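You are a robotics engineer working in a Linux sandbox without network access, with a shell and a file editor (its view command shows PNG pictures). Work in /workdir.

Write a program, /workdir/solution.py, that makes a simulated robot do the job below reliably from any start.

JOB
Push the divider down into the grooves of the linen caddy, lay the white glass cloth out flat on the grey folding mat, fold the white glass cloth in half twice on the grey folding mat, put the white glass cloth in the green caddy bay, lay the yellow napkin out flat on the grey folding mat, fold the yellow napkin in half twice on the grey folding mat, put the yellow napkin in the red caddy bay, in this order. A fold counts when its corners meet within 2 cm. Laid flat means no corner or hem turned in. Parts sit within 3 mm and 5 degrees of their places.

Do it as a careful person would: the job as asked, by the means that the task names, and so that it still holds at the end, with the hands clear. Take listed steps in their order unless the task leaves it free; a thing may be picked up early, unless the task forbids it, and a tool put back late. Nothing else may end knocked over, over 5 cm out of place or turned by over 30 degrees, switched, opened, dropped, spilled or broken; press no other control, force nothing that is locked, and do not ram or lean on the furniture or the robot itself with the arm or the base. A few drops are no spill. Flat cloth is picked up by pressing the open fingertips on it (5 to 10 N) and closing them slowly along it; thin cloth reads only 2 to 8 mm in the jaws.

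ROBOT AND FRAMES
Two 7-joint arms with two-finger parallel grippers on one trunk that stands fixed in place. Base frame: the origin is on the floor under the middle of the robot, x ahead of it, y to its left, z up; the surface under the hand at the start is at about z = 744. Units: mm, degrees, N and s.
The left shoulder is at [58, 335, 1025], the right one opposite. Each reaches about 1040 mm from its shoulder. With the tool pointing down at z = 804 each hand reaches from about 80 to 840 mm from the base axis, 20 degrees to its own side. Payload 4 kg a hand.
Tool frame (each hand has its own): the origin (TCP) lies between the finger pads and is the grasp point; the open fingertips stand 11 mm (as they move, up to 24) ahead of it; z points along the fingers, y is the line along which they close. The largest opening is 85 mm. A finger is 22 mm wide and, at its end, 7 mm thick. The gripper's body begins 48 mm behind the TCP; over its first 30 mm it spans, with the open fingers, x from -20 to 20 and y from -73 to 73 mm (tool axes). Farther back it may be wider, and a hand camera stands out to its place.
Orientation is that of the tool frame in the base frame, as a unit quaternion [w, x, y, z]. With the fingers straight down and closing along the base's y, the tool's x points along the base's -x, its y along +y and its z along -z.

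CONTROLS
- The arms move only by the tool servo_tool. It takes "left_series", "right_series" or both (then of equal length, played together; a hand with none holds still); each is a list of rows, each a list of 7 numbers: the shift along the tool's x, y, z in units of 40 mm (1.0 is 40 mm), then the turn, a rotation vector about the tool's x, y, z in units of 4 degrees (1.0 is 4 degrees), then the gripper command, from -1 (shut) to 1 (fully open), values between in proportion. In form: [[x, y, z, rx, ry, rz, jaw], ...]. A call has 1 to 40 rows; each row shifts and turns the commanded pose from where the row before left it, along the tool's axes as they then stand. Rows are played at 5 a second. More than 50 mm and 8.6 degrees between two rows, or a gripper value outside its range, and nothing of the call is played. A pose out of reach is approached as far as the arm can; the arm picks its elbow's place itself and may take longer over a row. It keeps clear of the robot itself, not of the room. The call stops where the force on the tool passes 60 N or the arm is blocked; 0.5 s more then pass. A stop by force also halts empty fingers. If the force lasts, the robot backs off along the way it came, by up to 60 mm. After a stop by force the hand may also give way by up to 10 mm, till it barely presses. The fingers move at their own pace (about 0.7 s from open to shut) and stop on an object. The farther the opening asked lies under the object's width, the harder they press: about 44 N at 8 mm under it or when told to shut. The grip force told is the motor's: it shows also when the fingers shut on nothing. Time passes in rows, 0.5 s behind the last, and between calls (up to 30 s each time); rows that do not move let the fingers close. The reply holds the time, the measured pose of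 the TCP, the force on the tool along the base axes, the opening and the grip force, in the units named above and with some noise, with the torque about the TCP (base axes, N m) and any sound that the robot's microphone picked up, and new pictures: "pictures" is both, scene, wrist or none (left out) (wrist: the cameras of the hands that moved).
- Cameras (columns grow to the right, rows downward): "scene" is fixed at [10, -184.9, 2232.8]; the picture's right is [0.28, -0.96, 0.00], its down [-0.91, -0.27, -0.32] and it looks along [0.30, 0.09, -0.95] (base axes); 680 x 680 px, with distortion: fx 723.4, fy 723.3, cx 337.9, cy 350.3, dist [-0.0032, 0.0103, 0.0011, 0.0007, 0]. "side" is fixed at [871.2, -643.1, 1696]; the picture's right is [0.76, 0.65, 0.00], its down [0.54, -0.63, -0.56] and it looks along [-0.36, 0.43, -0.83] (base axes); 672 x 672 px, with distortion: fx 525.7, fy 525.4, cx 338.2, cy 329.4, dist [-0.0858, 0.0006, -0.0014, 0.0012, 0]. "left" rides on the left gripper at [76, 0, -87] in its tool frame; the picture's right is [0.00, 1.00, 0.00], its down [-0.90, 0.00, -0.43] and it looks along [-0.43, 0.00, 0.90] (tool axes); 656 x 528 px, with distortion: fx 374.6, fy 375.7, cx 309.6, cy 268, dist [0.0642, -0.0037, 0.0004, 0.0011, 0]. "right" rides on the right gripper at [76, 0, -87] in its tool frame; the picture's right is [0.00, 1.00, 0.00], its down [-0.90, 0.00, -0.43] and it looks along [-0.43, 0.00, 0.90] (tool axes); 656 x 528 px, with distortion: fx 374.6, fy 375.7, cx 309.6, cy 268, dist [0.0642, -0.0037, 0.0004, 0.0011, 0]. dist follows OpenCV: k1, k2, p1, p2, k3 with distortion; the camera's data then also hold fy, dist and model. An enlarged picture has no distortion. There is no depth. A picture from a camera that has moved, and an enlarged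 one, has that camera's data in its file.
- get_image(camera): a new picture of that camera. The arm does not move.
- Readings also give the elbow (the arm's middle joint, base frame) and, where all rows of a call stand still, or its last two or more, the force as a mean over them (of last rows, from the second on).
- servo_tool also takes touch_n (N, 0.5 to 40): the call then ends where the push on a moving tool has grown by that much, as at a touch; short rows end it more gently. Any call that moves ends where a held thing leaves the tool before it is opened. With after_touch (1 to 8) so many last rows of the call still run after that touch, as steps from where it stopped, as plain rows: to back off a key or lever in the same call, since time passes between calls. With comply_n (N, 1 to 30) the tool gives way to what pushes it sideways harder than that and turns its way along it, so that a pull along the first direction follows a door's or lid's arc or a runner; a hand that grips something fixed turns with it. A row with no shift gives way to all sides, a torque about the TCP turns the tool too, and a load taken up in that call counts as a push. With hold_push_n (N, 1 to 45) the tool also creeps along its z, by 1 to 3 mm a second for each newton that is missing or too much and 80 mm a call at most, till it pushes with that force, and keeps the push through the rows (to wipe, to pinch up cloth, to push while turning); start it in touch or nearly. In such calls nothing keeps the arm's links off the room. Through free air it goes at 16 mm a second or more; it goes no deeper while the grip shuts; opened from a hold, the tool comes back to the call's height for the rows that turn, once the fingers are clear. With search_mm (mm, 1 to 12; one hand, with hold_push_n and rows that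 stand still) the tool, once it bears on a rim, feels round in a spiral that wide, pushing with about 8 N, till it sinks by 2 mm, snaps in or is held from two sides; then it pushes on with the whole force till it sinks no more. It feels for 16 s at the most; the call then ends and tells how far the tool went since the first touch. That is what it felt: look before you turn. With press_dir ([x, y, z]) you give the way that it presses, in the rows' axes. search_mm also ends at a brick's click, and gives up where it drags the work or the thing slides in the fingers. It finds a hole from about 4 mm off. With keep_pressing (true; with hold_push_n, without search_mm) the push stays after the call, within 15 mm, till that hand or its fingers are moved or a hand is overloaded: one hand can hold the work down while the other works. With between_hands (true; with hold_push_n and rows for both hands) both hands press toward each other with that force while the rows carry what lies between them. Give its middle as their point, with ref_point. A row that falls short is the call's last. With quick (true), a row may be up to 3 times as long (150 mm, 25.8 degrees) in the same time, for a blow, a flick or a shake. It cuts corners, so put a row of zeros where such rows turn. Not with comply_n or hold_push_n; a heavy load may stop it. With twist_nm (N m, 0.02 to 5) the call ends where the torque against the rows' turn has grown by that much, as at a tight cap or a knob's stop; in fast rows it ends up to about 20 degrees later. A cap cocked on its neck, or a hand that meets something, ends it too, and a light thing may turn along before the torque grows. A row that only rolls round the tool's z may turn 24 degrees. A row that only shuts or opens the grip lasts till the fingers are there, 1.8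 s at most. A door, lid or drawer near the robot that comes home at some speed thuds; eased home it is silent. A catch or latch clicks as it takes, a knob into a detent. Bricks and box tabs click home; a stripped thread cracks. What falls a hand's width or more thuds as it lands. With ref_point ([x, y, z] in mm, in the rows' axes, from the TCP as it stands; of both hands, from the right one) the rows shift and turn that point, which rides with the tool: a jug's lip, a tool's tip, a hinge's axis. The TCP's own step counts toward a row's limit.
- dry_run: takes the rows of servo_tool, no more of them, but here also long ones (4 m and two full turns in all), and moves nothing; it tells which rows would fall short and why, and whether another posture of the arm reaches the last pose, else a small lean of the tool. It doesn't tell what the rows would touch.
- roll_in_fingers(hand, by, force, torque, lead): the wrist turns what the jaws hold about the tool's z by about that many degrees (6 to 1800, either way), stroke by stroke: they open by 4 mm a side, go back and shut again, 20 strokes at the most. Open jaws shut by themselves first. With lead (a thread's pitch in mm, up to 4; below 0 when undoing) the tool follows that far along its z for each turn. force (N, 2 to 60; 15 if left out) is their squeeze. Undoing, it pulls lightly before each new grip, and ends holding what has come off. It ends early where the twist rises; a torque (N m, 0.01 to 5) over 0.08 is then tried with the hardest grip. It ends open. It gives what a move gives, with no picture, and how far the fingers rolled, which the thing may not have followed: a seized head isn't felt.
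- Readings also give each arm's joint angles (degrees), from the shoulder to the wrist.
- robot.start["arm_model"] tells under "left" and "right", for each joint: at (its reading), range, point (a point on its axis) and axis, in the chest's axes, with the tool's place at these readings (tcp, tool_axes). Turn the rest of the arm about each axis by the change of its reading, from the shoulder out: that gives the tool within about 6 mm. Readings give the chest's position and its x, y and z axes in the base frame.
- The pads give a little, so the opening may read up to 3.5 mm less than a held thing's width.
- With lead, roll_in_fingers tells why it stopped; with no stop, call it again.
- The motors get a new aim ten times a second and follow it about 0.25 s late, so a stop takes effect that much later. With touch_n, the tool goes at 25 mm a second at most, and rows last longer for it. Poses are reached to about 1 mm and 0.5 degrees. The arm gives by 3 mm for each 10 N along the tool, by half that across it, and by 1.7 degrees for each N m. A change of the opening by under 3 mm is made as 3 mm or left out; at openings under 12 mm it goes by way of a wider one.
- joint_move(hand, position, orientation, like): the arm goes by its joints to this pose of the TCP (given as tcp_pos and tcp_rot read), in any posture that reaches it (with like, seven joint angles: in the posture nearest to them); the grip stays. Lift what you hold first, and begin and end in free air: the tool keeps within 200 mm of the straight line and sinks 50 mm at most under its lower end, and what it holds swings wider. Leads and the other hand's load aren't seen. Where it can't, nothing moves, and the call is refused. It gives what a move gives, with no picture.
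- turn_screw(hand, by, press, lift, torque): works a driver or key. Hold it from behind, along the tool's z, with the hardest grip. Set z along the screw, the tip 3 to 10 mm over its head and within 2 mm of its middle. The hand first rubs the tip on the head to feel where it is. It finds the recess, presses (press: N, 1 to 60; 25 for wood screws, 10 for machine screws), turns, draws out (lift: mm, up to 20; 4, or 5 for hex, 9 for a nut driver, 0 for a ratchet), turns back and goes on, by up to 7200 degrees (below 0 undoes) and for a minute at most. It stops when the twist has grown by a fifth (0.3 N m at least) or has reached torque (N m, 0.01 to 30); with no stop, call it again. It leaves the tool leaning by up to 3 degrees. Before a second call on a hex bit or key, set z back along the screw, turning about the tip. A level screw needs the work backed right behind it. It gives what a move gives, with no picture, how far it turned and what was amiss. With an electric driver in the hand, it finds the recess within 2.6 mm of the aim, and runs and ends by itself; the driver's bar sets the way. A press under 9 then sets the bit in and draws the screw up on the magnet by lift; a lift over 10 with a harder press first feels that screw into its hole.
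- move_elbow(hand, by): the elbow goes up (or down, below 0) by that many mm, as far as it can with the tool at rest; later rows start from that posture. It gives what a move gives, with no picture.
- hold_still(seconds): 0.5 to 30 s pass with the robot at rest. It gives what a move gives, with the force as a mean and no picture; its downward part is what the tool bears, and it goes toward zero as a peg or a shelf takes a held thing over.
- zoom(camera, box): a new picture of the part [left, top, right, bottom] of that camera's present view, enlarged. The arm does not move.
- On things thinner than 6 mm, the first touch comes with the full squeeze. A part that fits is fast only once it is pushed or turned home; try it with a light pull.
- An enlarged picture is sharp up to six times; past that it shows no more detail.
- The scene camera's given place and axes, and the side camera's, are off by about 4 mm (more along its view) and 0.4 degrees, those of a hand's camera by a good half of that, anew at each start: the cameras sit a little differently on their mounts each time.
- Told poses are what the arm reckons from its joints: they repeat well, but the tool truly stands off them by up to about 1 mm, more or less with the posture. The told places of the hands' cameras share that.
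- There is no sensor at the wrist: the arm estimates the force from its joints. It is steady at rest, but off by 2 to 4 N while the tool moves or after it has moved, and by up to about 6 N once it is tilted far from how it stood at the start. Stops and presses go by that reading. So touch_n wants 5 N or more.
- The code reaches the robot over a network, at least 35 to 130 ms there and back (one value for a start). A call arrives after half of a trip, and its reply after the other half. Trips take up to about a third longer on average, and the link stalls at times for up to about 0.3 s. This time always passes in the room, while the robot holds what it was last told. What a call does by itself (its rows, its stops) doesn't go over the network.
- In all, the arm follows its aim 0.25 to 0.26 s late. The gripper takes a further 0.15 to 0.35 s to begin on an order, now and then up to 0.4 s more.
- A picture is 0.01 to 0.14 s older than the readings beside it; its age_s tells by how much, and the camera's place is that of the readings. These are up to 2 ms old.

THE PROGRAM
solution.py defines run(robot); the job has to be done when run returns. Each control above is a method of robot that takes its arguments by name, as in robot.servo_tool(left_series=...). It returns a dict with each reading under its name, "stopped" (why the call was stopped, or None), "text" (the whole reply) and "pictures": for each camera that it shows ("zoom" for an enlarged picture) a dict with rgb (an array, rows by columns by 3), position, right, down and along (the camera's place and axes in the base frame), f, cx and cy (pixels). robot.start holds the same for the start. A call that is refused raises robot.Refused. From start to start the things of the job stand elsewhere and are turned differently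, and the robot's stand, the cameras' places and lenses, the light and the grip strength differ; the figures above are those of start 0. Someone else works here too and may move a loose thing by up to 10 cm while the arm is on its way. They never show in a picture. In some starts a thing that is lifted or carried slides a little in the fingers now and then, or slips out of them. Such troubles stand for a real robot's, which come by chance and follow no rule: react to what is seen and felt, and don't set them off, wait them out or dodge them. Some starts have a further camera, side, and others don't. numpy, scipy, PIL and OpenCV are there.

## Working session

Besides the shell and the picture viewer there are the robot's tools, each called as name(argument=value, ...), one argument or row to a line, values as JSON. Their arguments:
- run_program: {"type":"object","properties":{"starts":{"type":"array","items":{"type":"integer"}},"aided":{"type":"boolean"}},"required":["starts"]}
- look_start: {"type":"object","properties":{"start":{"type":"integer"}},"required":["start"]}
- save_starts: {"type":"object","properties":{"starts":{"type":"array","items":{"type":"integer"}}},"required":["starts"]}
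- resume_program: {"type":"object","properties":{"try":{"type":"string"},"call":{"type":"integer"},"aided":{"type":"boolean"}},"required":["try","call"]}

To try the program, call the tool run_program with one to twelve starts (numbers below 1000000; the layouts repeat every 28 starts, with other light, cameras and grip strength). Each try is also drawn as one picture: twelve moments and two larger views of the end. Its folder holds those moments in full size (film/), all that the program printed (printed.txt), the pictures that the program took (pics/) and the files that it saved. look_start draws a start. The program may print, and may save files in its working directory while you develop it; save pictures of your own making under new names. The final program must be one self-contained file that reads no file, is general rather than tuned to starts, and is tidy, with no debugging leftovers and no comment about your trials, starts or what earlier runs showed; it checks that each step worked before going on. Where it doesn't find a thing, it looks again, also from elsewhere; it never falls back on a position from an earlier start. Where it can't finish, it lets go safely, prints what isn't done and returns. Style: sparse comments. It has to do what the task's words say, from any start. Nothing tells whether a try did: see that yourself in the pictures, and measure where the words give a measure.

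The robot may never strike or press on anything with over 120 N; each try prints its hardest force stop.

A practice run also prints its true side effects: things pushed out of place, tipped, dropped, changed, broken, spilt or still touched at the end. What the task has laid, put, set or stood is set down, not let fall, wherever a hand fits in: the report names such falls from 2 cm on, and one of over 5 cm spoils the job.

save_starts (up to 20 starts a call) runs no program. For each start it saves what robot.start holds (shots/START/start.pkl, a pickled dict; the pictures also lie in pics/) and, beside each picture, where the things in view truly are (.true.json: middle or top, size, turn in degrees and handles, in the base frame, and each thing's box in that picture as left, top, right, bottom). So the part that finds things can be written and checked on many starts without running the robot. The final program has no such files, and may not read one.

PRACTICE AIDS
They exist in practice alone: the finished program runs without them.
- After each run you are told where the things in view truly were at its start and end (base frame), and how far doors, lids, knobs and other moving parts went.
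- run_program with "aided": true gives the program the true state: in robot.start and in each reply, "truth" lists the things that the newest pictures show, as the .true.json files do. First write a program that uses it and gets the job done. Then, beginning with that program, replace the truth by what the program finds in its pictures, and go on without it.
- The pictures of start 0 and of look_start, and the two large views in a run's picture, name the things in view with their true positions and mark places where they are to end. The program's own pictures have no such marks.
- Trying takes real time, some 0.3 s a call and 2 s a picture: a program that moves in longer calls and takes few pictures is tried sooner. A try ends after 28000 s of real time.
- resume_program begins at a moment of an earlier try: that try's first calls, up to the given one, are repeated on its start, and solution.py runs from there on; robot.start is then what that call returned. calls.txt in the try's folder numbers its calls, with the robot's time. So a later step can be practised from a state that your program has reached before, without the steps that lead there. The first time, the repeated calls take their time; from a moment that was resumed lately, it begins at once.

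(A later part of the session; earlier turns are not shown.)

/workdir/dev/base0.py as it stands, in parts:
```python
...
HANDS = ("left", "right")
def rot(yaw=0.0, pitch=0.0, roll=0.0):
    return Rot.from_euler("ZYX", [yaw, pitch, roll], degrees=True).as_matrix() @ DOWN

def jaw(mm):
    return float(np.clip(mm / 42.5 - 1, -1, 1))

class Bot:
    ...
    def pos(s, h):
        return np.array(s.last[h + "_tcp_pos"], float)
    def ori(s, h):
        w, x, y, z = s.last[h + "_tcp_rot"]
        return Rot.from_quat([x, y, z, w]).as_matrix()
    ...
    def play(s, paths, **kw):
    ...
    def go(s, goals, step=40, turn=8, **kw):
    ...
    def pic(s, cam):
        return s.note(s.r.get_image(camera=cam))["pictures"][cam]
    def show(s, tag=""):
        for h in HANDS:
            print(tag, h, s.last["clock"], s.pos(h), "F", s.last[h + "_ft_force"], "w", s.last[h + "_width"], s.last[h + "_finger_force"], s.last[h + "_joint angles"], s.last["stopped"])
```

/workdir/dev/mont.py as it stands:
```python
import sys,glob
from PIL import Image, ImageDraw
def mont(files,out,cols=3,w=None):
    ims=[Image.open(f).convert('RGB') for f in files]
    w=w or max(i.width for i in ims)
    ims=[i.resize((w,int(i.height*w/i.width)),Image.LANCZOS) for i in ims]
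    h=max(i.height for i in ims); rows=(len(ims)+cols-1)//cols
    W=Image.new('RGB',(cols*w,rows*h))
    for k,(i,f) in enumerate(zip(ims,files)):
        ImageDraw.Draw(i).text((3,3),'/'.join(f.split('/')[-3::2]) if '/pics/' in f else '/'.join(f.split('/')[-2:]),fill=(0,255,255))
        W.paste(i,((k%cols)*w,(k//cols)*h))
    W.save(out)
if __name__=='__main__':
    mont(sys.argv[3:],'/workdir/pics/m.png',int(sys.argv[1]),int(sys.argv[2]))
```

View /workdir/pics/m.png

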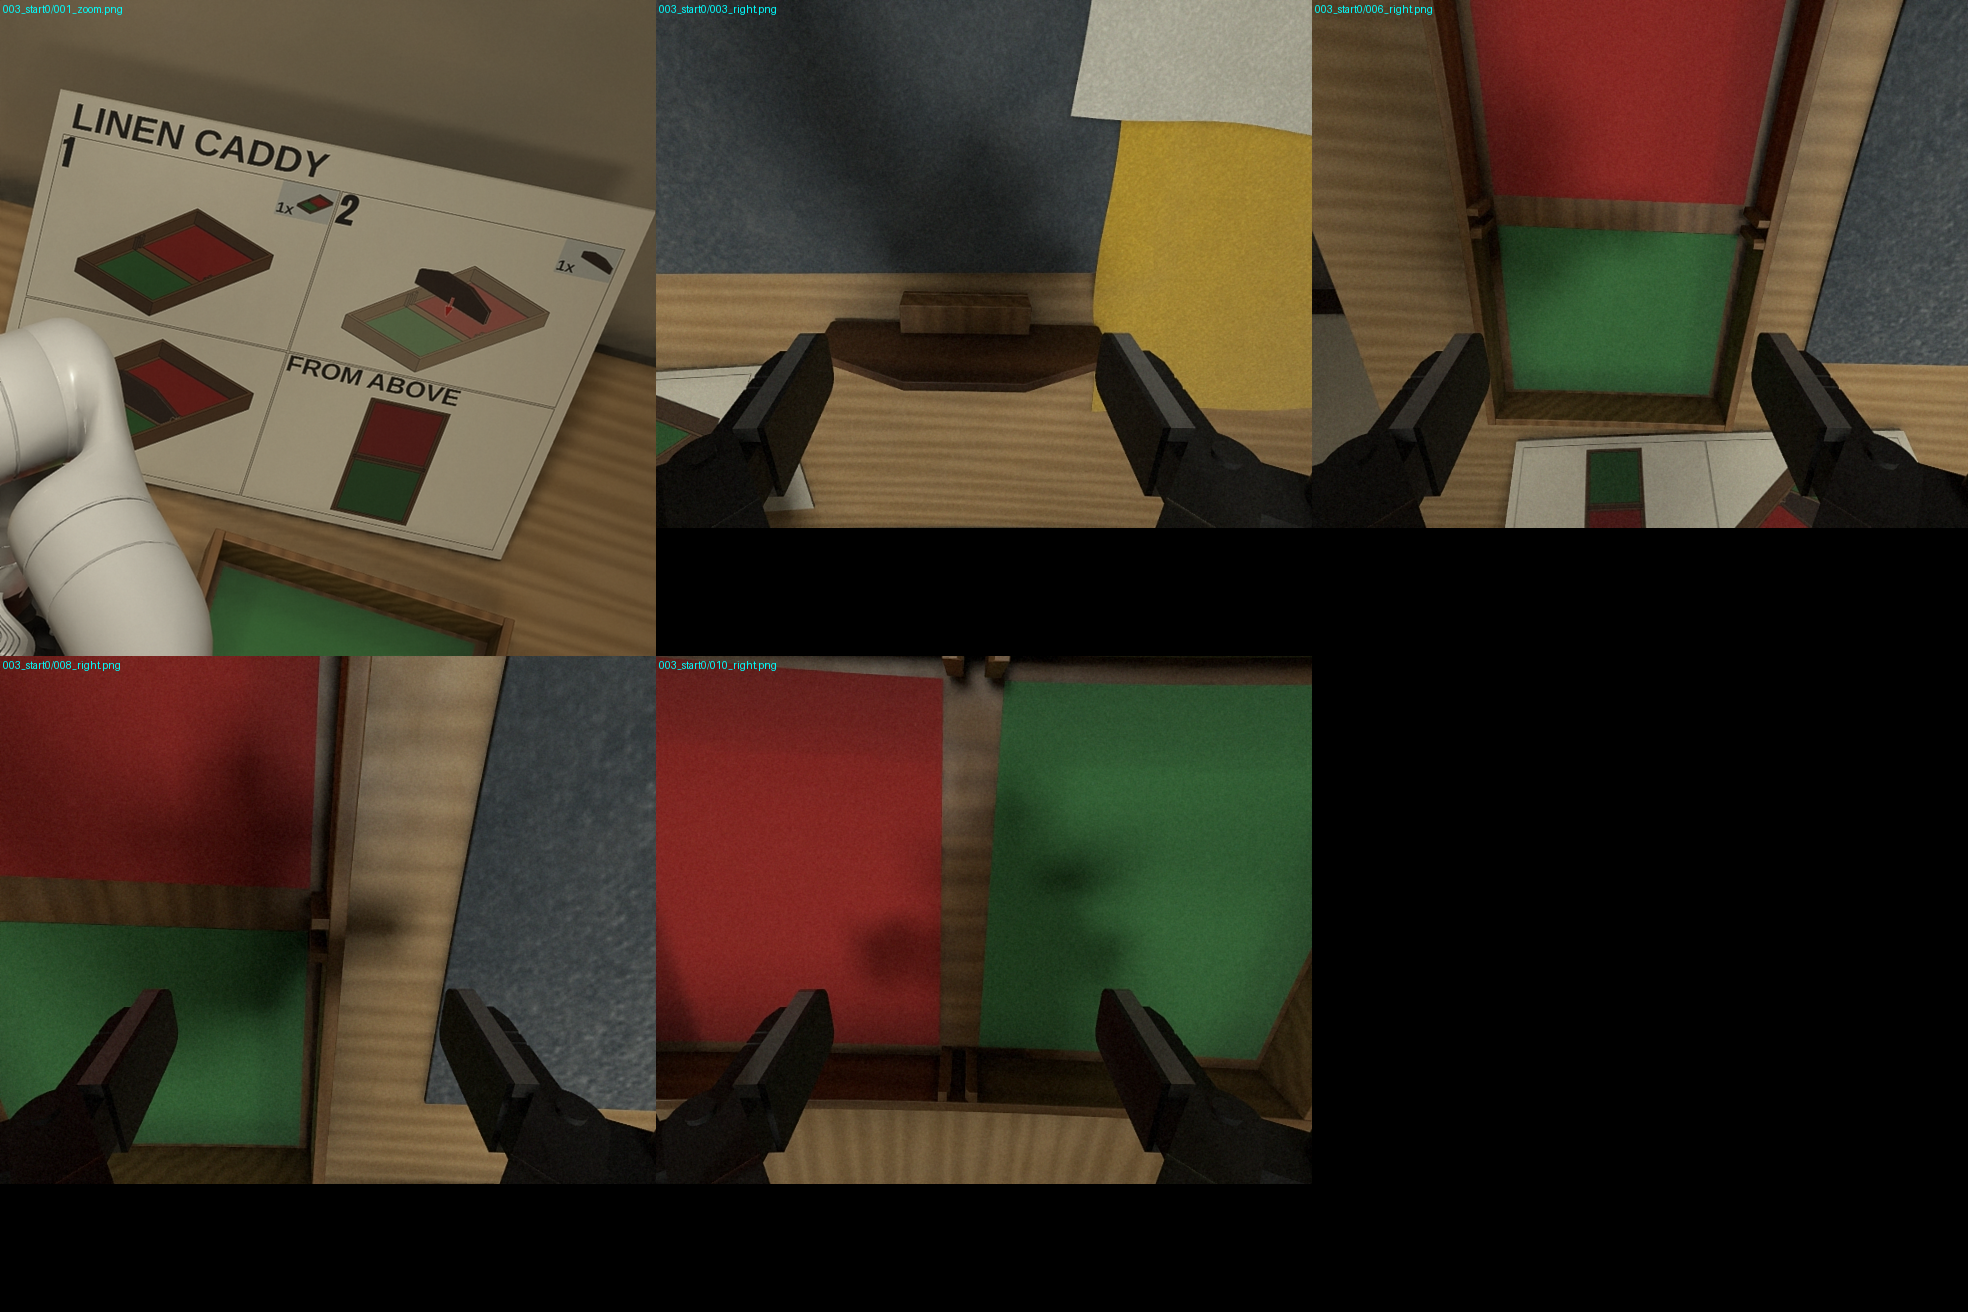

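```bash
cd /workdir; cat > dev/truth.py <<'EOF'
import json,glob,pickle
def truth(s):
    T={}
    for f in glob.glob(f'/workdir/shots/{s}/pics/*.true.json'):
        for t in json.load(open(f))['things']: T[t['name']]=t
    return T
def start(s): return pickle.load(open(f'/workdir/shots/{s}/start.pkl','rb'))
EOF
cat > dev/reach.py <<'EOF'
import numpy as np
from truth import *
for s in range(28):
    d=truth(s)['divider']; c=np.array(d['centre']); a=np.radians(d['yaw']); u=np.array([np.cos(a),np.sin(a),0]); n=np.array([-u[1],u[0],0])
    out=[]
    for sh,sg in ((np.array([59,-335,1025]),1),(np.array([59,335,1025]),-1)):
        r=[]
        for lean in (0,20,35,50):
            for o in np.arange(0,40,.5):
                up=np.cos(np.radians(o))*(np.cos(np.radians(lean))*np.array([0,0,1])+sg*np.sin(np.radians(lean))*u)-np.sin(np.radians(o))*n
                w=c+[0,0,25]+309.5*up
                if np.linalg.norm(w-sh)<728: break
            r.append(float(o))
        out.append(r)
    print(s,d['centre'][:2],d['yaw'],out)
EOF
cd dev; python3 reach.py; cd ..
cat > dev/e2.py <<'EOF'
import time
def lookat(eye, tgt):
    a = np.array(tgt,float)-eye; a/=np.linalg.norm(a)
    r = np.cross(a,[0,0,1.0]); r/=np.linalg.norm(r); d=np.cross(a,r)
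    r,d=-r,-d
    C=np.c_[r,d,a]
    Ct=np.array([[0,1,0],[-0.903,0,-0.43],[-0.43,0,0.903]]).T
    R=Rot.from_matrix(C@Ct.T).as_matrix()
    return np.array(eye)-R@[76,0,-87],R
def run(robot):
    b = Bot(robot)
    T = {t['name']: t for t in robot.start['truth']}
    t0=time.time()
    def cloth(r):
        for t in r.get('truth',[]):
            if 'white' in t['name']: print('   ',t['own_corners'],t['top_z'],t['lies_open'], round(time.time()-t0))
    C=np.array(T['white glass cloth']['own_corners'])
    g=(C[1]+C[2])/2+[0,35,0]
    b.go({'left':([g[0],g[1],790],rot(0),jaw(40)),'right':([g[0],g[1]-130,800],rot(-270+360-90,0,0))})
    b.show()
    b.go({'right':([g[0],g[1]-130,790],rot(0,0,50))}); b.show()
    b.pic('left'); b.pic('right')
    r=b.go({'left':([g[0],g[1],750],)},step=5,touch_n=6); b.show('touch')
    p=b.pos('left');R=b.ori('left')
    r=b.play({'left':[(p,R,jaw(w)) for w in [40,40,36,32,28,24,20,16,12,8,4,0,0,0]]},hold_push_n=7,pictures='both'); b.show('pinch'); print(r['text'][-300:]); cloth(r)
    b.pic('right')
    p=b.pos('left')
    r=b.go({'left':(p+[0,0,30],)},step=10,pictures='both'); b.show('lift'); cloth(r)
    b.pic('right')
    b.go({'right':([500,-450,950],rot(0))})
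    r=b.go({'left':([g[0]+40,g[1]-350,p[2]+15],)},step=20,pictures='both'); b.show('drag'); cloth(r)
    r=b.go({'left':([g[0]+40,g[1]-350,p[2]+3],None,jaw(40))},step=20); 
    r=b.go({'left':(None,)},step=20); 
    r=b.go({'left':([g[0],g[1]-250,1000],)},pictures='both'); cloth(r)
    r=b.go({'left':([450,400,1000],)},pictures='both'); cloth(r)
EOF
cat dev/base0.py dev/e2.py > solution.py
```

```text
0 [758.0, 33.0] -91.0 [[14.5, 4.5, 0.0, 0.0], [8.0, 1.0, 0.0, 0.0]]
1 [782.0, -137.0] -112.0 [[6.5, 0.0, 0.0, 0.0], [27.5, 24.0, 23.0, 23.5]]
2 [734.0, -129.0] -87.0 [[0.0, 0.0, 0.0, 0.0], [23.5, 8.0, 0.0, 0.0]]
3 [817.0, -36.0] -87.0 [[18.5, 12.5, 9.5, 8.5], [27.0, 15.5, 9.5, 6.0]]
4 [837.0, -29.0] -100.0 [[26.0, 13.0, 6.5, 2.5], [27.0, 22.0, 20.0, 19.5]]
5 [831.0, -66.0] -92.0 [[19.5, 12.0, 8.5, 7.0], [32.0, 22.0, 16.5, 13.5]]
6 [746.0, -59.0] -74.0 [[3.5, 2.5, 3.5, 5.0], [19.5, 0.0, 0.0, 0.0]]
7 [755.0, -75.0] -82.0 [[4.0, 1.0, 0.0, 0.5], [21.0, 5.0, 0.0, 0.0]]
8 [662.0, -155.0] -79.0 [[0.0, 0.0, 0.0, 0.0], [16.5, 0.0, 0.0, 0.0]]
9 [706.0, -34.0] -92.0 [[0.0, 0.0, 0.0, 0.0], [5.0, 0.0, 0.0, 0.0]]
10 [711.0, -80.0] -93.0 [[0.0, 0.0, 0.0, 0.0], [11.0, 0.5, 0.0, 0.0]]
11 [715.0, -19.0] -75.0 [[1.5, 0.0, 0.0, 0.0], [6.0, 0.0, 0.0, 0.0]]
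12 [741.0, -45.0] -90.0 [[4.0, 0.0, 0.0, 0.0], [12.5, 2.5, 0.0, 0.0]]
13 [658.0, -112.0] -103.0 [[0.0, 0.0, 0.0, 0.0], [5.5, 0.0, 0.0, 0.0]]
14 [796.0, -82.0] -90.0 [[11.5, 5.5, 3.0, 2.0], [27.5, 16.0, 9.5, 6.0]]
15 [716.0, -49.0] -82.0 [[0.0, 0.0, 0.0, 0.0], [9.5, 0.0, 0.0, 0.0]]
16 [694.0, -80.0] -91.0 [[0.0, 0.0, 0.0, 0.0], [8.0, 0.0, 0.0, 0.0]]
17 [805.0, -118.0] -93.0 [[11.0, 5.0, 2.0, 1.5], [33.5, 22.0, 15.5, 12.0]]
18 [817.0, 83.0] -85.0 [[30.5, 21.0, 16.5, 14.0], [15.5, 7.5, 4.0, 2.0]]
19 [757.0, 10.0] -94.0 [[12.5, 1.5, 0.0, 0.0], [9.5, 3.0, 0.0, 0.0]]
20 [764.0, -185.0] -90.0 [[0.0, 0.0, 0.0, 0.0], [39.5, 22.0, 12.5, 7.0]]
21 [765.0, 37.0] -94.0 [[17.0, 5.0, 0.0, 0.0], [9.0, 3.0, 0.5, 0.0]]
22 [733.0, -21.0] -79.0 [[4.5, 0.5, 0.0, 0.0], [10.0, 0.0, 0.0, 0.0]]
23 [714.0, -54.0] -95.0 [[0.0, 0.0, 0.0, 0.0], [8.5, 0.0, 0.0, 0.0]]
24 [714.0, -101.0] -97.0 [[0.0, 0.0, 0.0, 0.0], [13.5, 4.5, 0.0, 0.0]]
25 [750.0, 44.0] -95.0 [[15.0, 2.5, 0.0, 0.0], [5.5, 0.0, 0.0, 0.0]]
26 [752.0, 35.0] -90.0 [[13.5, 3.5, 0.0, 0.0], [7.0, 0.0, 0.0, 0.0]]
27 [647.0, -238.0] -97.0 [[0.0, 0.0, 0.0, 0.0], [24.0, 8.5, 0.5, 0.0]]
```

run_program(
  starts=[0],
  aided=true,
)

```text
start 0: the program ran to its end; ended at 31 s after 15 calls; force stops 0; side effects: none; picture: runs/004_start0/film.png
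truly, at the start (base frame, mm): linen caddy middle [555.0, -443.0, 761.0], turned 88.0 degrees; divider middle [758.0, 33.0, 781.0], turned -91.0 degrees; white glass cloth middle [471.0, 290.0, 742.0], its own corners [[336.0, 484.0, 741.0], [319.0, 124.0, 738.0], [597.0, 101.0, 745.0], [615.0, 462.0, 741.0]], 100% lying open; grey folding mat top [535.0, -45.0, 744.0], turned -90.0 degrees; green caddy bay top [655.0, -447.0, 747.0], turned 88.0 degrees; yellow napkin middle [695.0, 288.0, 741.0], its own corners [[524.0, 430.0, 741.0], [553.0, 129.0, 745.0], [856.0, 152.0, 741.0], [826.0, 453.0, 742.0]], 100% lying open; red caddy bay top [455.0, -439.0, 747.0], turned 88.0 degrees; slotted rest middle [758.0, 33.0, 752.0], turned -91.0 degrees
truly, at the end (base frame, mm): linen caddy middle [555.0, -443.0, 761.0], turned 88.0 degrees; divider middle [758.0, 33.0, 781.0], turned -91.0 degrees; white glass cloth middle [494.0, -70.0, 747.0], its own corners [[336.0, 95.0, 741.0], [422.0, -213.0, 745.0], [598.0, -126.0, 745.0], [613.0, 111.0, 745.0]], 87% lying open; grey folding mat top [535.0, -45.0, 744.0], turned -90.0 degrees; green caddy bay top [655.0, -447.0, 747.0], turned 88.0 degrees; yellow napkin middle [695.0, 288.0, 741.0], its own corners [[524.0, 429.0, 741.0], [553.0, 129.0, 745.0], [856.0, 152.0, 741.0], [826.0, 453.0, 742.0]], 100% lying open; red caddy bay top [455.0, -439.0, 747.0], turned 88.0 degrees; leaflet middle [904.0, -344.0, 873.0], turned -87.0 degrees
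 w 39.9 0.1 [1.7, 43.5, -33.6, 106.6, 34.9, 40.8, 124.5] None
 right 2.2 [458.7  13.1 796.9] F [-0.9, -10.3, 0.4] w 84.9 0.1 [21.7, 50.3, -33.3, 87.3, 32.1, 52.3, 114.3] None
 left 4.4 [458.6 147.1 789.7] F [-0.6, 0.9, -1.0] w 39.9 0.0 [2.6, 43.3, -33.4, 106.2, 35.0, 41.3, 123.8] None
 right 4.4 [457.8  21.3 794.1] F [0.3, -1.3, 0.6] w 85.2 0.0 [-20.4, 71.0, -59.0, 111.8, 37.0, 7.1, 139.1] None
touch left 6.4 [457.5 146.7 767.6] F [0.1, 0.9, 1.1] w 39.9 0.1 [3.9, 45.5, -31.5, 106.9, 37.0, 38.3, 122.1] stopped in row 6 (left hand): the force on the tool changed by as much as was asked; the commanded pose now lies on the row's line, as far along as the tool got
touch right 6.4 [457.5  21.3 793.7] F [0.3, -1.3, 0.0] w 85.2 0.0 [-20.3, 71.0, -59.0, 111.7, 37.0, 7.2, 139.1] stopped in row 6 (left hand): the force on the tool changed by as much as was asked; the commanded pose now lies on the row's line, as far along as the tool got
pinch left 15.0 [458.8 146.7 769. ] F [0.4, 0.4, 6.4] w 2.4 4.3 [3.6, 45.3, -31.7, 107.2, 37.3, 37.9, 122.2] None
pinch right 15.0 [457.4  21.3 793.7] F [0.4, -1.4, -0.1] w 85.2 0.1 [-20.3, 71.0, -59.0, 111.7, 37.0, 7.2, 139.1] None
5.2
right_finger_force: 0.1
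right_joint angles: [-20.3, 71.0, -59.0, 111.7, 37.0, 7.2, 139.1]
right_elbow: [428.1, -475.0, 1167.0]
left joints allow a turn about the tool's z of: [80.0, -360.0]
chest position: [0.1, -0.0, 1024.7]
chest axes: [[1.0, 0.0, 0.0001], [0.0, 1.0, 0.0], [-0.0001, 0.0, 1.0]]
    [[330.0, 459.0, 741.0], [334.0, 100.0, 741.0], [587.0, 88.0, 745.0], [607.0, 446.0, 741.0]] 761.0 0.98 41
lift left 16.3 [458.2 147.1 796.1] F [0.5, 0.9, -1.6] w 2.4 3.8 [1.8, 42.7, -34.3, 106.3, 34.9, 41.8, 124.1] None
lift right 16.3 [457.5  21.4 793.7] F [0.3, -1.4, 0.1] w 85.2 0.1 [-20.3, 71.0, -59.0, 111.7, 37.0, 7.2, 139.1] None
    [[327.0, 455.0, 741.0], [343.0, 94.0, 741.0], [576.0, 84.0, 745.0], [607.0, 441.0, 741.0]] 787.0 0.96 48
drag left 24.0 [ 497.2 -201.6  782.8] F [-1.0, 0.2, 0.7] w 2.4 4.5 [41.8, 70.6, -32.3, 39.4, 31.4, 75.4, 117.9] None
drag right 24.0 [ 499.1 -449.9  950.1] F [-0.4, -1.2, -0.9] w 85.2 0.0 [-53.4, 41.2, -66.3, 91.5, 39.1, 73.5, 160.4] None
    [[336.0, 96.0, 741.0], [420.0, -211.0, 745.0], [598.0, -127.0, 745.0], [613.0, 111.0, 745.0]] 775.0 0.87 78
    [[336.0, 95.0, 741.0], [422.0, -213.0, 745.0], [598.0, -126.0, 745.0], [613.0, 111.0, 745.0]] 772.0 0.87 89
    [[336.0, 95.0, 741.0], [422.0, -213.0, 745.0], [598.0, -126.0, 745.0], [613.0, 111.0, 745.0]] 772.0 0.87 94
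```

```bash
cd /workdir; ls runs/004_start0/pics/*.png | xargs -n1 basename | tr '\n' ' '; cat runs/004_start0/calls.txt
```

```text
000_left.png 000_right.png 000_scene.png 000_side.png 003_left.png 004_right.png 007_left.png 007_scene.png 008_right.png 009_left.png 009_scene.png 010_right.png 012_left.png 012_scene.png 015_left.png 015_scene.png 016_left.png 016_scene.png 1 2.2 s servo_tool
2 4.4 s servo_tool
3 4.5 s get_image
4 4.5 s get_image
5 6.4 s servo_tool
6 15.0 s servo_tool
7 15.1 s get_image
8 16.3 s servo_tool
9 16.5 s get_image
10 19.7 s servo_tool
11 24.0 s servo_tool
12 25.4 s servo_tool
13 26.1 s servo_tool
14 28.1 s servo_tool
15 31.4 s servo_tool
```

```bash
cd /workdir; p=runs/004_start0/pics; python3 dev/mont.py 3 560 $p/003_left.png $p/004_right.png $p/007_left.png $p/008_right.png $p/009_left.png $p/010_right.png $p/012_left.png $p/015_left.png $p/016_scene.png
```

```text
(no output)
```

View /workdir/pics/m.png

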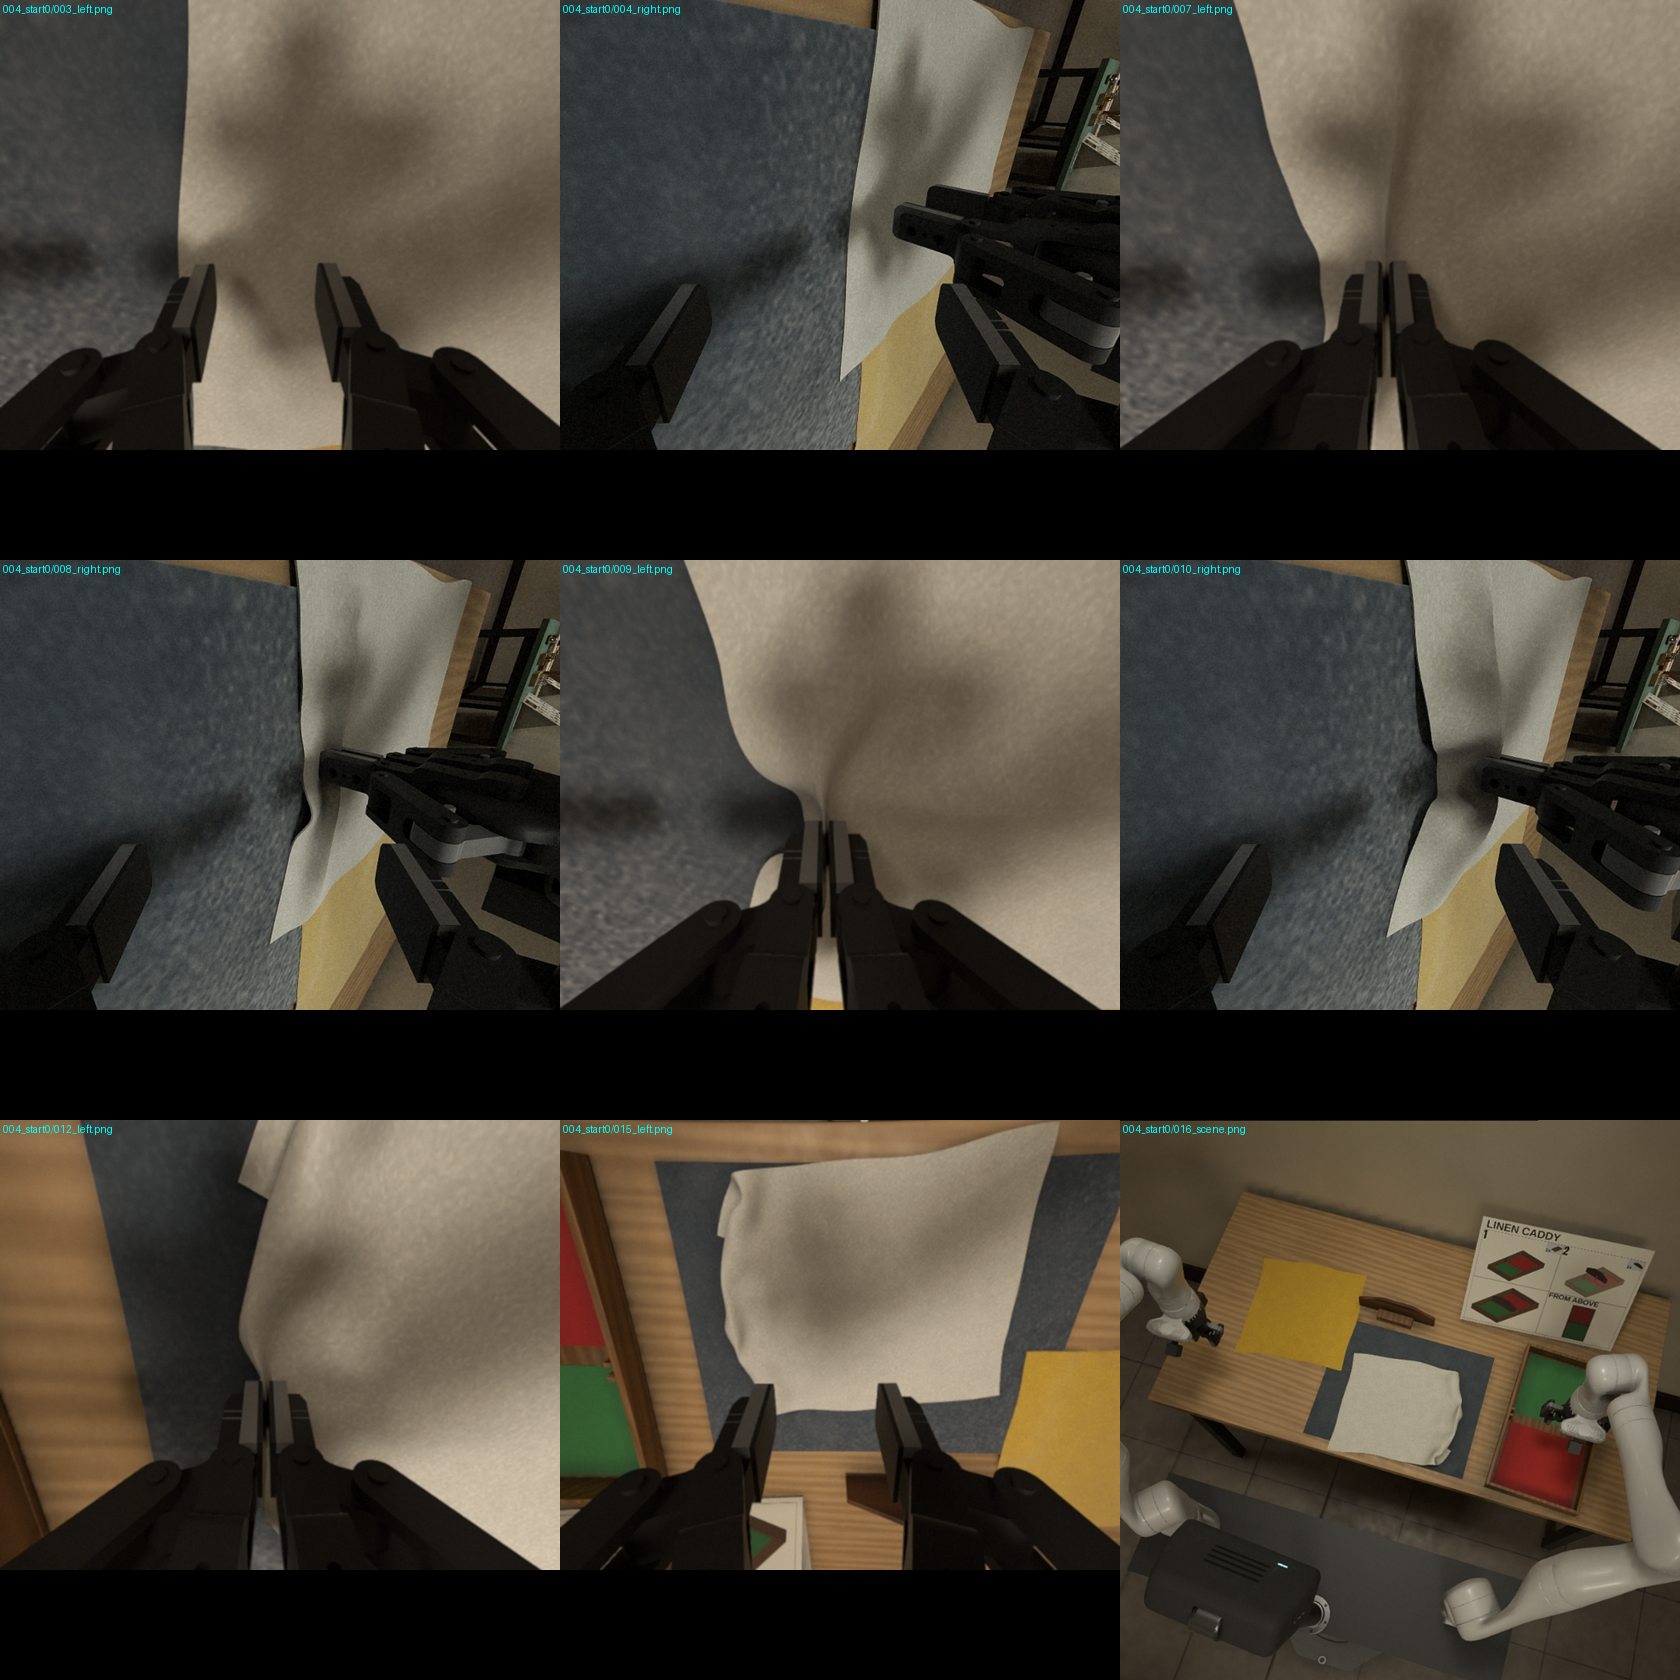

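```bash
cd /workdir; cat > dev/e3.py <<'EOF'
import time, os, re
def unit(v): return v/np.linalg.norm(v)
def run(robot):
    b = Bot(robot)
    print(os.getcwd(), os.listdir('.'), os.cpu_count(), time.time())
    T = {t['name']: t for t in robot.start['truth']}
    t0=time.time()
    m=re.search(r'start(\d+)',os.getcwd())
    k=int(m.group(1))//28 if m else int(abs(robot.start['pictures']['left']['f'])*10)%4
    def cloth(r,tag=''):
        for t in r.get('truth',[]):
            if 'white' in t['name']: print(tag,'   ',[[int(x) for x in c] for c in t['own_corners']],t['top_z'],t['lies_open'], 'w',b.last['left_width'],b.last['right_width'],b.last['clock'],round(time.time()-t0))
    C=np.array(T['white glass cloth']['own_corners'])
    kind,w,e=[('A',20,-2),('A',30,-2),('B',20,-2),('C',30,8)][k]
    print('variant',kind,w,e)
    goals={};P={}
    for h,c,o,f in (('left',C[0],C[1],C[3]),('right',C[1],C[0],C[2])):
        u=unit((o-c)*[1,1,0]); v=unit((f-c)*[1,1,0])
        if kind=='A': g=c+u*13+v*(e+w/2); d=v
        if kind=='B': g=c+v*13+u*(e+w/2); d=u
        if kind=='C': d=unit(u+v); g=c+d*(e+w/2)
        yaw=(np.degrees(np.arctan2(d[1],d[0]))-90)
        yaw=(yaw+30)%180-30 if h=='left' else (yaw+150)%180-150
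        P[h]=g; goals[h]=([g[0],g[1],800],rot(yaw),jaw(w)); print(h,g,yaw)
    b.go(goals); b.show()
    b.go({h:([g[0],g[1],768],) for h,g in P.items()})
    r=b.play({h:[(b.pos(h),b.ori(h),jaw(x)) for x in [w,w,w,w,w/2,0,0]] for h in HANDS},hold_push_n=7,pictures='wrist'); b.show('pinch'); cloth(r,'pinch')
    r=b.go({h:(b.pos(h)+[8,0,40],) for h in HANDS},step=15,pictures='wrist'); cloth(r,'lift'); b.show()
    v=unit(((C[3]+C[2])-(C[0]+C[1]))*[1,1,0]); L=280
    p0={h:P[h]*[1,1,0]+[0,0,769] for h in HANDS}
    path={h:[(p0[h]+v*(L-20)*s+[0,0,12+100*np.sin(np.pi*s)**.8],b.ori(h),-1) for s in np.linspace(0.1,1,14)[:-1]]+[(p0[h]+v*(L-20)+[0,0,10],b.ori(h),-1)] for h in HANDS}
    r=b.play(path,pictures='wrist'); cloth(r,'over'); b.show()
    r=b.go({h:(None,None,jaw(30)) for h in HANDS}); cloth(r,'open')
    r=b.go({h:(b.pos(h)+v*20+[0,0,40],) for h in HANDS}); cloth(r,'up')
    r=b.go({h:(b.pos(h)+[-60,0,100],) for h in HANDS},pictures='both'); cloth(r,'end')
EOF
cat dev/base0.py dev/e3.py > solution.py
```

```text
(no output)
```

run_program(
  starts=[16,44,72,100],
  aided=true,
)

```text
start 16: the program ran to its end; ended at 22 s after 8 calls; force stops 0; side effects: none; picture: runs/005_start16/film.png
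truly, at the start (base frame, mm): linen caddy middle [524.0, -381.0, 761.0], turned -95.0 degrees; divider middle [694.0, -80.0, 781.0], turned -91.0 degrees; white glass cloth middle [455.0, 419.0, 741.0], its own corners [[321.0, 614.0, 741.0], [301.0, 254.0, 741.0], [580.0, 229.0, 743.0], [600.0, 590.0, 741.0]], 100% lying open; grey folding mat top [485.0, 5.0, 744.0], turned -90.0 degrees; green caddy bay top [425.0, -372.0, 747.0], turned -95.0 degrees; yellow napkin middle [679.0, 360.0, 741.0], its own corners [[569.0, 553.0, 741.0], [491.0, 261.0, 741.0], [782.0, 176.0, 741.0], [861.0, 468.0, 742.0]], 100% lying open; red caddy bay top [624.0, -391.0, 747.0], turned -95.0 degrees; slotted rest middle [694.0, -80.0, 752.0], turned -91.0 degrees; leaflet middle [864.0, -266.0, 873.0], turned -90.0 degrees
truly, at the end (base frame, mm): linen caddy middle [524.0, -381.0, 761.0], turned -95.0 degrees; divider middle [694.0, -80.0, 781.0], turned -91.0 degrees; white glass cloth middle [451.0, 419.0, 741.0], its own corners [[321.0, 613.0, 741.0], [297.0, 256.0, 741.0], [575.0, 229.0, 742.0], [596.0, 591.0, 741.0]], 100% lying open; grey folding mat top [485.0, 5.0, 744.0], turned -90.0 degrees; green caddy bay top [425.0, -372.0, 747.0], turned -95.0 degrees; yellow napkin middle [679.0, 360.0, 741.0], its own corners [[569.0, 553.0, 741.0], [491.0, 260.0, 741.0], [782.0, 176.0, 741.0], [861.0, 468.0, 742.0]], 100% lying open; red caddy bay top [624.0, -391.0, 747.0], turned -95.0 degrees
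/workdir/runs/005_start16 ['.link', 'solution.py', 'printed.txt', 'pics'] 2 1798060030.169237
variant A 20 -2
left [328.24945421 600.33437545 741.        ] 85.08343399398998
right [309.68918562 266.26599934 741.        ] -95.12035554303952
 left 3.2 [327.9 600.3 800.5] F [0.7, 0.6, 3.1] w 20.5 0.0 [-45.9, 32.0, -0.4, 117.8, 0.0, 30.2, 140.4] None
 right 3.2 [309.8 266.5 800.7] F [1.3, -0.6, 1.2] w 20.1 0.1 [63.9, 59.5, -8.5, 55.3, 8.3, 65.6, 13.2] None
pinch left 12.2 [329.  600.6 765.3] F [0.1, -0.7, 7.0] w 0.0 7.3 [-45.1, 36.9, 0.6, 118.8, -1.4, 24.4, 141.9] None
pinch right 12.2 [312.  268.4 765.4] F [0.9, -1.1, 6.6] w 0.0 15.1 [63.6, 62.2, -8.5, 56.5, 8.5, 61.4, 13.3] None
pinch     [[328, 614, 740], [298, 256, 741], [575, 229, 742], [596, 591, 741]] 743.0 1.0 w 0.0 0.0 12.2 35
lift     [[321, 613, 741], [297, 256, 741], [575, 229, 742], [596, 591, 741]] 743.0 1.0 w 0.0 0.0 13.2 41
 left 13.2 [335.  600.  796.2] F [-0.4, 0.2, 0.2] w 0.0 7.0 [-44.3, 32.9, 0.6, 117.0, -0.9, 30.2, 140.7] stopped in row 3 (left hand): the held thing left the tool; the commanded pose is now the measured one
 right 13.2 [318.  267.5 795.9] F [0.0, 1.5, 2.7] w 0.0 15.3 [63.0, 60.3, -8.9, 54.6, 8.3, 65.4, 14.2] stopped in row 3 (left hand): the held thing left the tool; the commanded pose is now the measured one
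over     [[321, 613, 741], [297, 256, 741], [575, 229, 742], [596, 591, 741]] 743.0 1.0 w 0.0 0.0 16.5 49
 left 16.5 [533.4 581.8 847.7] F [0.8, 0.7, 0.0] w 0.0 6.9 [-27.5, 41.8, 1.4, 83.4, -1.3, 55.0, 124.3] None
 right 16.5 [495.6 247.5 860.8] F [1.0, 1.3, 2.1] w 0.0 14.9 [52.7, 77.7, -7.5, 2.4, 7.3, 99.3, 32.0] None
open     [[321, 613, 741], [297, 256, 741], [575, 229, 742], [596, 591, 741]] 743.0 1.0 w 30.0 30.0 18.1 51
up     [[321, 613, 741], [297, 256, 741], [575, 229, 742], [596, 591, 741]] 743.0 1.0 w 30.0 30.0 19.4 53
end     [[321, 613, 741], [297, 256, 741], [575, 229, 742], [596, 591, 741]] 743.0 1.0 w 30.0 30.0 21.5 58

start 44: the program ran to its end; ended at 22 s after 8 calls; force stops 0; side effects: none; picture: runs/005_start44/film.png
truly, at the start (base frame, mm): linen caddy middle [524.0, -381.0, 761.0], turned -95.0 degrees; divider middle [694.0, -80.0, 781.0], turned -91.0 degrees; white glass cloth middle [455.0, 419.0, 741.0], its own corners [[321.0, 614.0, 741.0], [301.0, 254.0, 741.0], [580.0, 229.0, 743.0], [600.0, 590.0, 741.0]], 100% lying open; grey folding mat top [485.0, 5.0, 744.0], turned -90.0 degrees; green caddy bay top [424.0, -372.0, 747.0], turned -95.0 degrees; yellow napkin middle [679.0, 360.0, 741.0], its own corners [[569.0, 552.0, 741.0], [491.0, 260.0, 741.0], [782.0, 176.0, 741.0], [861.0, 468.0, 742.0]], 100% lying open; red caddy bay top [624.0, -391.0, 747.0], turned -95.0 degrees; slotted rest middle [694.0, -80.0, 752.0], turned -91.0 degrees; leaflet middle [864.0, -266.0, 873.0], turned -90.0 degrees
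truly, at the end (base frame, mm): linen caddy middle [524.0, -381.0, 761.0], turned -95.0 degrees; divider middle [694.0, -80.0, 781.0], turned -91.0 degrees; white glass cloth middle [485.0, 440.0, 744.0], its own corners [[535.0, 629.0, 743.0], [313.0, 351.0, 741.0], [563.0, 237.0, 742.0], [589.0, 597.0, 741.0]], 71% lying open; grey folding mat top [485.0, 5.0, 744.0], turned -90.0 degrees; green caddy bay top [424.0, -372.0, 747.0], turned -95.0 degrees; yellow napkin middle [679.0, 360.0, 741.0], its own corners [[569.0, 552.0, 741.0], [491.0, 260.0, 740.0], [782.0, 176.0, 741.0], [861.0, 468.0, 742.0]], 100% lying open; red caddy bay top [624.0, -391.0, 747.0], turned -95.0 degrees
/workdir/runs/005_start44 ['.link', 'solution.py', 'printed.txt', 'pics'] 2 1798060030.329733
variant A 30 -2
left [333.231057   599.90585048 741.        ] 85.08343399398998
right [314.66923273 265.81975856 741.        ] -95.12035554303952
 left 4.0 [332.9 600.1 799.4] F [-0.8, 0.6, -1.1] w 30.4 0.0 [-58.0, 34.1, -18.1, 116.8, 19.0, 31.9, 121.5] None
 right 4.0 [316.  266.  800.9] F [-0.5, 0.9, 1.2] w 30.0 0.0 [64.4, 59.6, -5.2, 54.7, 4.6, 65.9, 15.7] None
pinch left 13.0 [334.5 599.1 765.5] F [0.2, 0.5, 6.0] w 2.3 3.2 [-55.8, 38.3, -15.4, 118.2, 21.8, 25.7, 119.1] None
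pinch right 13.0 [314.  267.9 765.6] F [0.1, 2.7, 6.2] w 0.0 14.3 [64.8, 61.9, -5.0, 56.6, 5.1, 61.1, 15.1] None
pinch     [[337, 613, 742], [301, 256, 741], [575, 236, 743], [588, 598, 741]] 752.0 1.0 w 2.3 0.0 13.0 37
lift     [[344, 613, 778], [295, 262, 741], [573, 236, 743], [589, 597, 741]] 790.0 0.99 w 2.3 0.0 14.3 45
 left 14.3 [341.5 599.9 801.9] F [-0.3, 0.9, -0.5] w 2.3 2.8 [-57.4, 34.1, -18.7, 115.8, 19.4, 32.7, 120.6] None
 right 14.3 [322.3 267.3 801.1] F [0.9, 0.4, 0.4] w 0.0 14.3 [64.0, 59.9, -5.4, 54.0, 5.0, 66.1, 15.9] None
over     [[523, 597, 837], [312, 350, 741], [563, 237, 742], [589, 597, 741]] 848.0 0.69 w 2.3 0.0 18.2 62
 left 18.2 [521.  583.8 860.7] F [-0.8, 0.6, 0.0] w 2.3 2.4 [-41.1, 41.5, -20.8, 84.9, 16.4, 56.4, 111.3] None
 right 18.2 [492.1 248.4 867. ] F [0.6, 1.8, 1.4] w 0.0 14.7 [53.2, 76.3, 2.0, 4.1, -1.9, 99.0, 31.7] None
open     [[535, 629, 743], [313, 351, 741], [563, 237, 742], [589, 597, 741]] 774.0 0.71 w 30.4 30.0 19.4 68
up     [[535, 629, 743], [313, 351, 741], [563, 237, 742], [589, 597, 741]] 774.0 0.71 w 30.4 30.0 20.7 70
end     [[535, 629, 743], [313, 351, 741], [563, 237, 742], [589, 597, 741]] 774.0 0.71 w 30.4 30.0 22.1 73

start 72: the program crashed; ended at 12 s after 5 calls; force stops 0; side effects: none; picture: runs/005_start72/film.png
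truly, at the start (base frame, mm): linen caddy middle [524.0, -381.0, 761.0], turned -95.0 degrees; divider middle [694.0, -80.0, 781.0], turned -91.0 degrees; white glass cloth middle [455.0, 419.0, 741.0], its own corners [[321.0, 614.0, 741.0], [301.0, 254.0, 741.0], [580.0, 229.0, 743.0], [600.0, 590.0, 741.0]], 100% lying open; grey folding mat top [485.0, 5.0, 744.0], turned -90.0 degrees; green caddy bay top [425.0, -372.0, 747.0], turned -95.0 degrees; yellow napkin middle [679.0, 360.0, 741.0], its own corners [[569.0, 553.0, 741.0], [491.0, 261.0, 741.0], [782.0, 176.0, 741.0], [861.0, 468.0, 742.0]], 100% lying open; red caddy bay top [624.0, -391.0, 747.0], turned -95.0 degrees
truly, at the end (base frame, mm): linen caddy middle [524.0, -381.0, 761.0], turned -95.0 degrees; divider middle [694.0, -80.0, 781.0], turned -91.0 degrees; white glass cloth middle [455.0, 419.0, 741.0], its own corners [[321.0, 614.0, 741.0], [301.0, 254.0, 741.0], [580.0, 229.0, 743.0], [600.0, 590.0, 741.0]], 100% lying open; grey folding mat top [485.0, 5.0, 744.0], turned -90.0 degrees; green caddy bay top [425.0, -372.0, 747.0], turned -95.0 degrees; yellow napkin middle [679.0, 360.0, 741.0], its own corners [[569.0, 553.0, 741.0], [491.0, 261.0, 741.0], [782.0, 176.0, 741.0], [861.0, 468.0, 742.0]], 100% lying open; red caddy bay top [624.0, -391.0, 747.0], turned -95.0 degrees; slotted rest middle [694.0, -80.0, 752.0], turned -91.0 degrees
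/workdir/runs/005_start72 ['.link', 'solution.py', 'printed.txt', 'pics'] 2 1798060033.7453988
variant B 20 -2
left [333.50840709 604.89815225 741.        ] -3.1798301198642207
right [314.39188263 260.8274568  741.        ] -3.1798301198642207
 left 7.5 [365.9 526.9 848.8] F [-0.2, 0.1, -0.8] w 20.4 0.0 [96.7, -68.9, 84.0, 120.0, 68.8, 84.6, 145.4] None
 right 7.5 [317.6  58.1 865.2] F [-0.6, -0.4, -0.6] w 19.6 0.0 [95.1, 87.7, 118.2, 99.4, -82.5, 117.4, -175.4] None
pinch left 10.9 [360.8 539.4 815.3] F [-2.0, -1.1, -1.3] w 0.0 16.7 [95.7, -72.5, 87.7, 121.4, 73.7, 83.0, 145.8] None
pinch right 10.9 [316.8  58.8 844.9] F [0.3, -0.1, 0.8] w 0.0 18.4 [95.6, 89.4, 116.3, 100.7, -84.1, 115.8, -175.3] None
pinch     [[321, 614, 741], [301, 254, 741], [580, 229, 743], [600, 590, 741]] 743.0 1.0 w 0.0 0.0 10.9 14
lift     [[321, 614, 741], [301, 254, 741], [580, 229, 743], [600, 590, 741]] 743.0 1.0 w 0.0 0.0 12.1 18
 left 12.1 [368.6 538.9 855.8] F [-2.7, -1.5, -1.8] w 0.0 16.5 [95.8, -68.6, 83.6, 117.9, 68.2, 85.6, 148.1] None
 right 12.1 [324.3  58.8 885.3] F [-0.1, -0.3, -1.0] w 0.0 18.9 [94.1, 85.1, 118.5, 97.2, -80.7, 117.6, -175.2] None
Traceback (most recent call last):
  File "solution.py", line 92, in run
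    r=b.play(path,pictures='wrist'); cloth(r,'over'); b.show()
  File "solution.py", line 40, in play
    rep = s.note(s.r.servo_tool(**a, **kw))
                 ~~~~~~~~~~~~~~^^^^^^^^^^^
Refused: row 1 steps farther than a row can; nothing moved

start 100: the program ran to its end; ended at 16 s after 8 calls; force stops 0; side effects: none; picture: runs/005_start100/film.png
truly, at the start (base frame, mm): linen caddy middle [524.0, -381.0, 761.0], turned -95.0 degrees; divider middle [694.0, -80.0, 781.0], turned -91.0 degrees; white glass cloth middle [455.0, 419.0, 741.0], its own corners [[321.0, 614.0, 741.0], [301.0, 254.0, 741.0], [580.0, 229.0, 743.0], [600.0, 590.0, 741.0]], 100% lying open; grey folding mat top [485.0, 5.0, 744.0], turned -90.0 degrees; green caddy bay top [425.0, -372.0, 747.0], turned -95.0 degrees; yellow napkin middle [679.0, 360.0, 741.0], its own corners [[569.0, 553.0, 741.0], [491.0, 261.0, 741.0], [782.0, 176.0, 741.0], [861.0, 468.0, 742.0]], 100% lying open; red caddy bay top [624.0, -391.0, 747.0], turned -95.0 degrees; slotted rest middle [694.0, -80.0, 752.0], turned -91.0 degrees
truly, at the end (base frame, mm): linen caddy middle [524.0, -381.0, 761.0], turned -95.0 degrees; divider middle [694.0, -80.0, 781.0], turned -91.0 degrees; white glass cloth middle [482.0, 392.0, 745.0], its own corners [[310.0, 502.0, 741.0], [484.0, 221.0, 744.0], [584.0, 224.0, 742.0], [567.0, 585.0, 741.0]], 70% lying open; grey folding mat top [485.0, 5.0, 744.0], turned -90.0 degrees; green caddy bay top [425.0, -372.0, 747.0], turned -95.0 degrees; yellow napkin middle [679.0, 360.0, 741.0], its own corners [[569.0, 552.0, 741.0], [491.0, 260.0, 740.0], [782.0, 176.0, 741.0], [861.0, 468.0, 742.0]], 100% lying open; red caddy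 bay top [624.0, -391.0, 747.0], turned -95.0 degrees
/workdir/runs/005_start100 ['.link', 'solution.py', 'printed.txt', 'pics'] 2 1798060031.1967876
variant C 30 8
left [336.07475025 596.62899241 741.        ] 40.95180193706287
right [318.39778903 269.04383384 741.        ] -49.15009283145187
 left 3.6 [336.  596.9 800.7] F [-0.9, 1.2, 0.7] w 30.0 0.0 [-68.6, 37.8, -34.9, 116.3, 35.8, 36.9, 148.9] None
 right 3.6 [318.  269.2 799.8] F [-0.1, 0.7, 1.7] w 30.0 0.0 [59.6, 61.7, -18.7, 52.8, 17.7, 68.1, 55.4] None
pinch left 7.9 [337.6 595.5 765.1] F [-0.3, -3.3, 5.7] w 0.0 34.9 [-65.5, 41.8, -30.6, 117.5, 40.2, 31.4, 145.2] None
pinch right 7.9 [319.5 271.8 765.3] F [1.6, 2.5, 6.5] w 2.0 43.1 [59.5, 64.1, -18.3, 54.3, 18.4, 63.5, 55.1] None
pinch     [[335, 599, 740], [313, 267, 740], [571, 229, 743], [591, 590, 741]] 750.0 1.0 w 0.0 2.0 7.9 18
lift     [[314, 601, 741], [321, 266, 767], [572, 226, 742], [587, 587, 741]] 784.0 1.0 w 0.0 2.0 9.2 26
 left 9.2 [344.2 595.7 801.9] F [-1.7, -0.4, 0.0] w 0.0 34.7 [-68.0, 38.2, -35.5, 115.2, 35.7, 37.8, 148.5] None
 right 9.2 [326.8 269.1 799.1] F [-1.0, -0.4, 0.3] w 2.0 42.6 [58.9, 62.2, -18.8, 51.7, 17.8, 68.5, 56.3] None
over     [[311, 500, 741], [475, 251, 841], [584, 224, 742], [567, 585, 741]] 858.0 0.69 w 0.0 2.0 11.9 39
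 left 11.9 [506.1 581.6 871.4] F [-1.6, -0.5, -0.4] w 0.0 35.1 [-51.8, 43.5, -38.7, 86.4, 29.4, 60.7, 145.4] None
 right 11.9 [481.2 252.8 873.7] F [0.1, 0.7, 0.3] w 2.0 43.0 [54.0, 77.4, -17.6, 1.1, 17.6, 101.3, 76.8] None
open     [[310, 502, 741], [484, 221, 744], [584, 224, 742], [567, 585, 741]] 766.0 0.7 w 30.0 30.0 13.4 44
up     [[310, 502, 741], [484, 221, 744], [584, 224, 742], [567, 585, 741]] 766.0 0.7 w 30.0 30.0 14.5 47
end     [[310, 502, 741], [484, 221, 744], [584, 224, 742], [567, 585, 741]] 766.0 0.7 w 30.0 30.0 16.1 52
```

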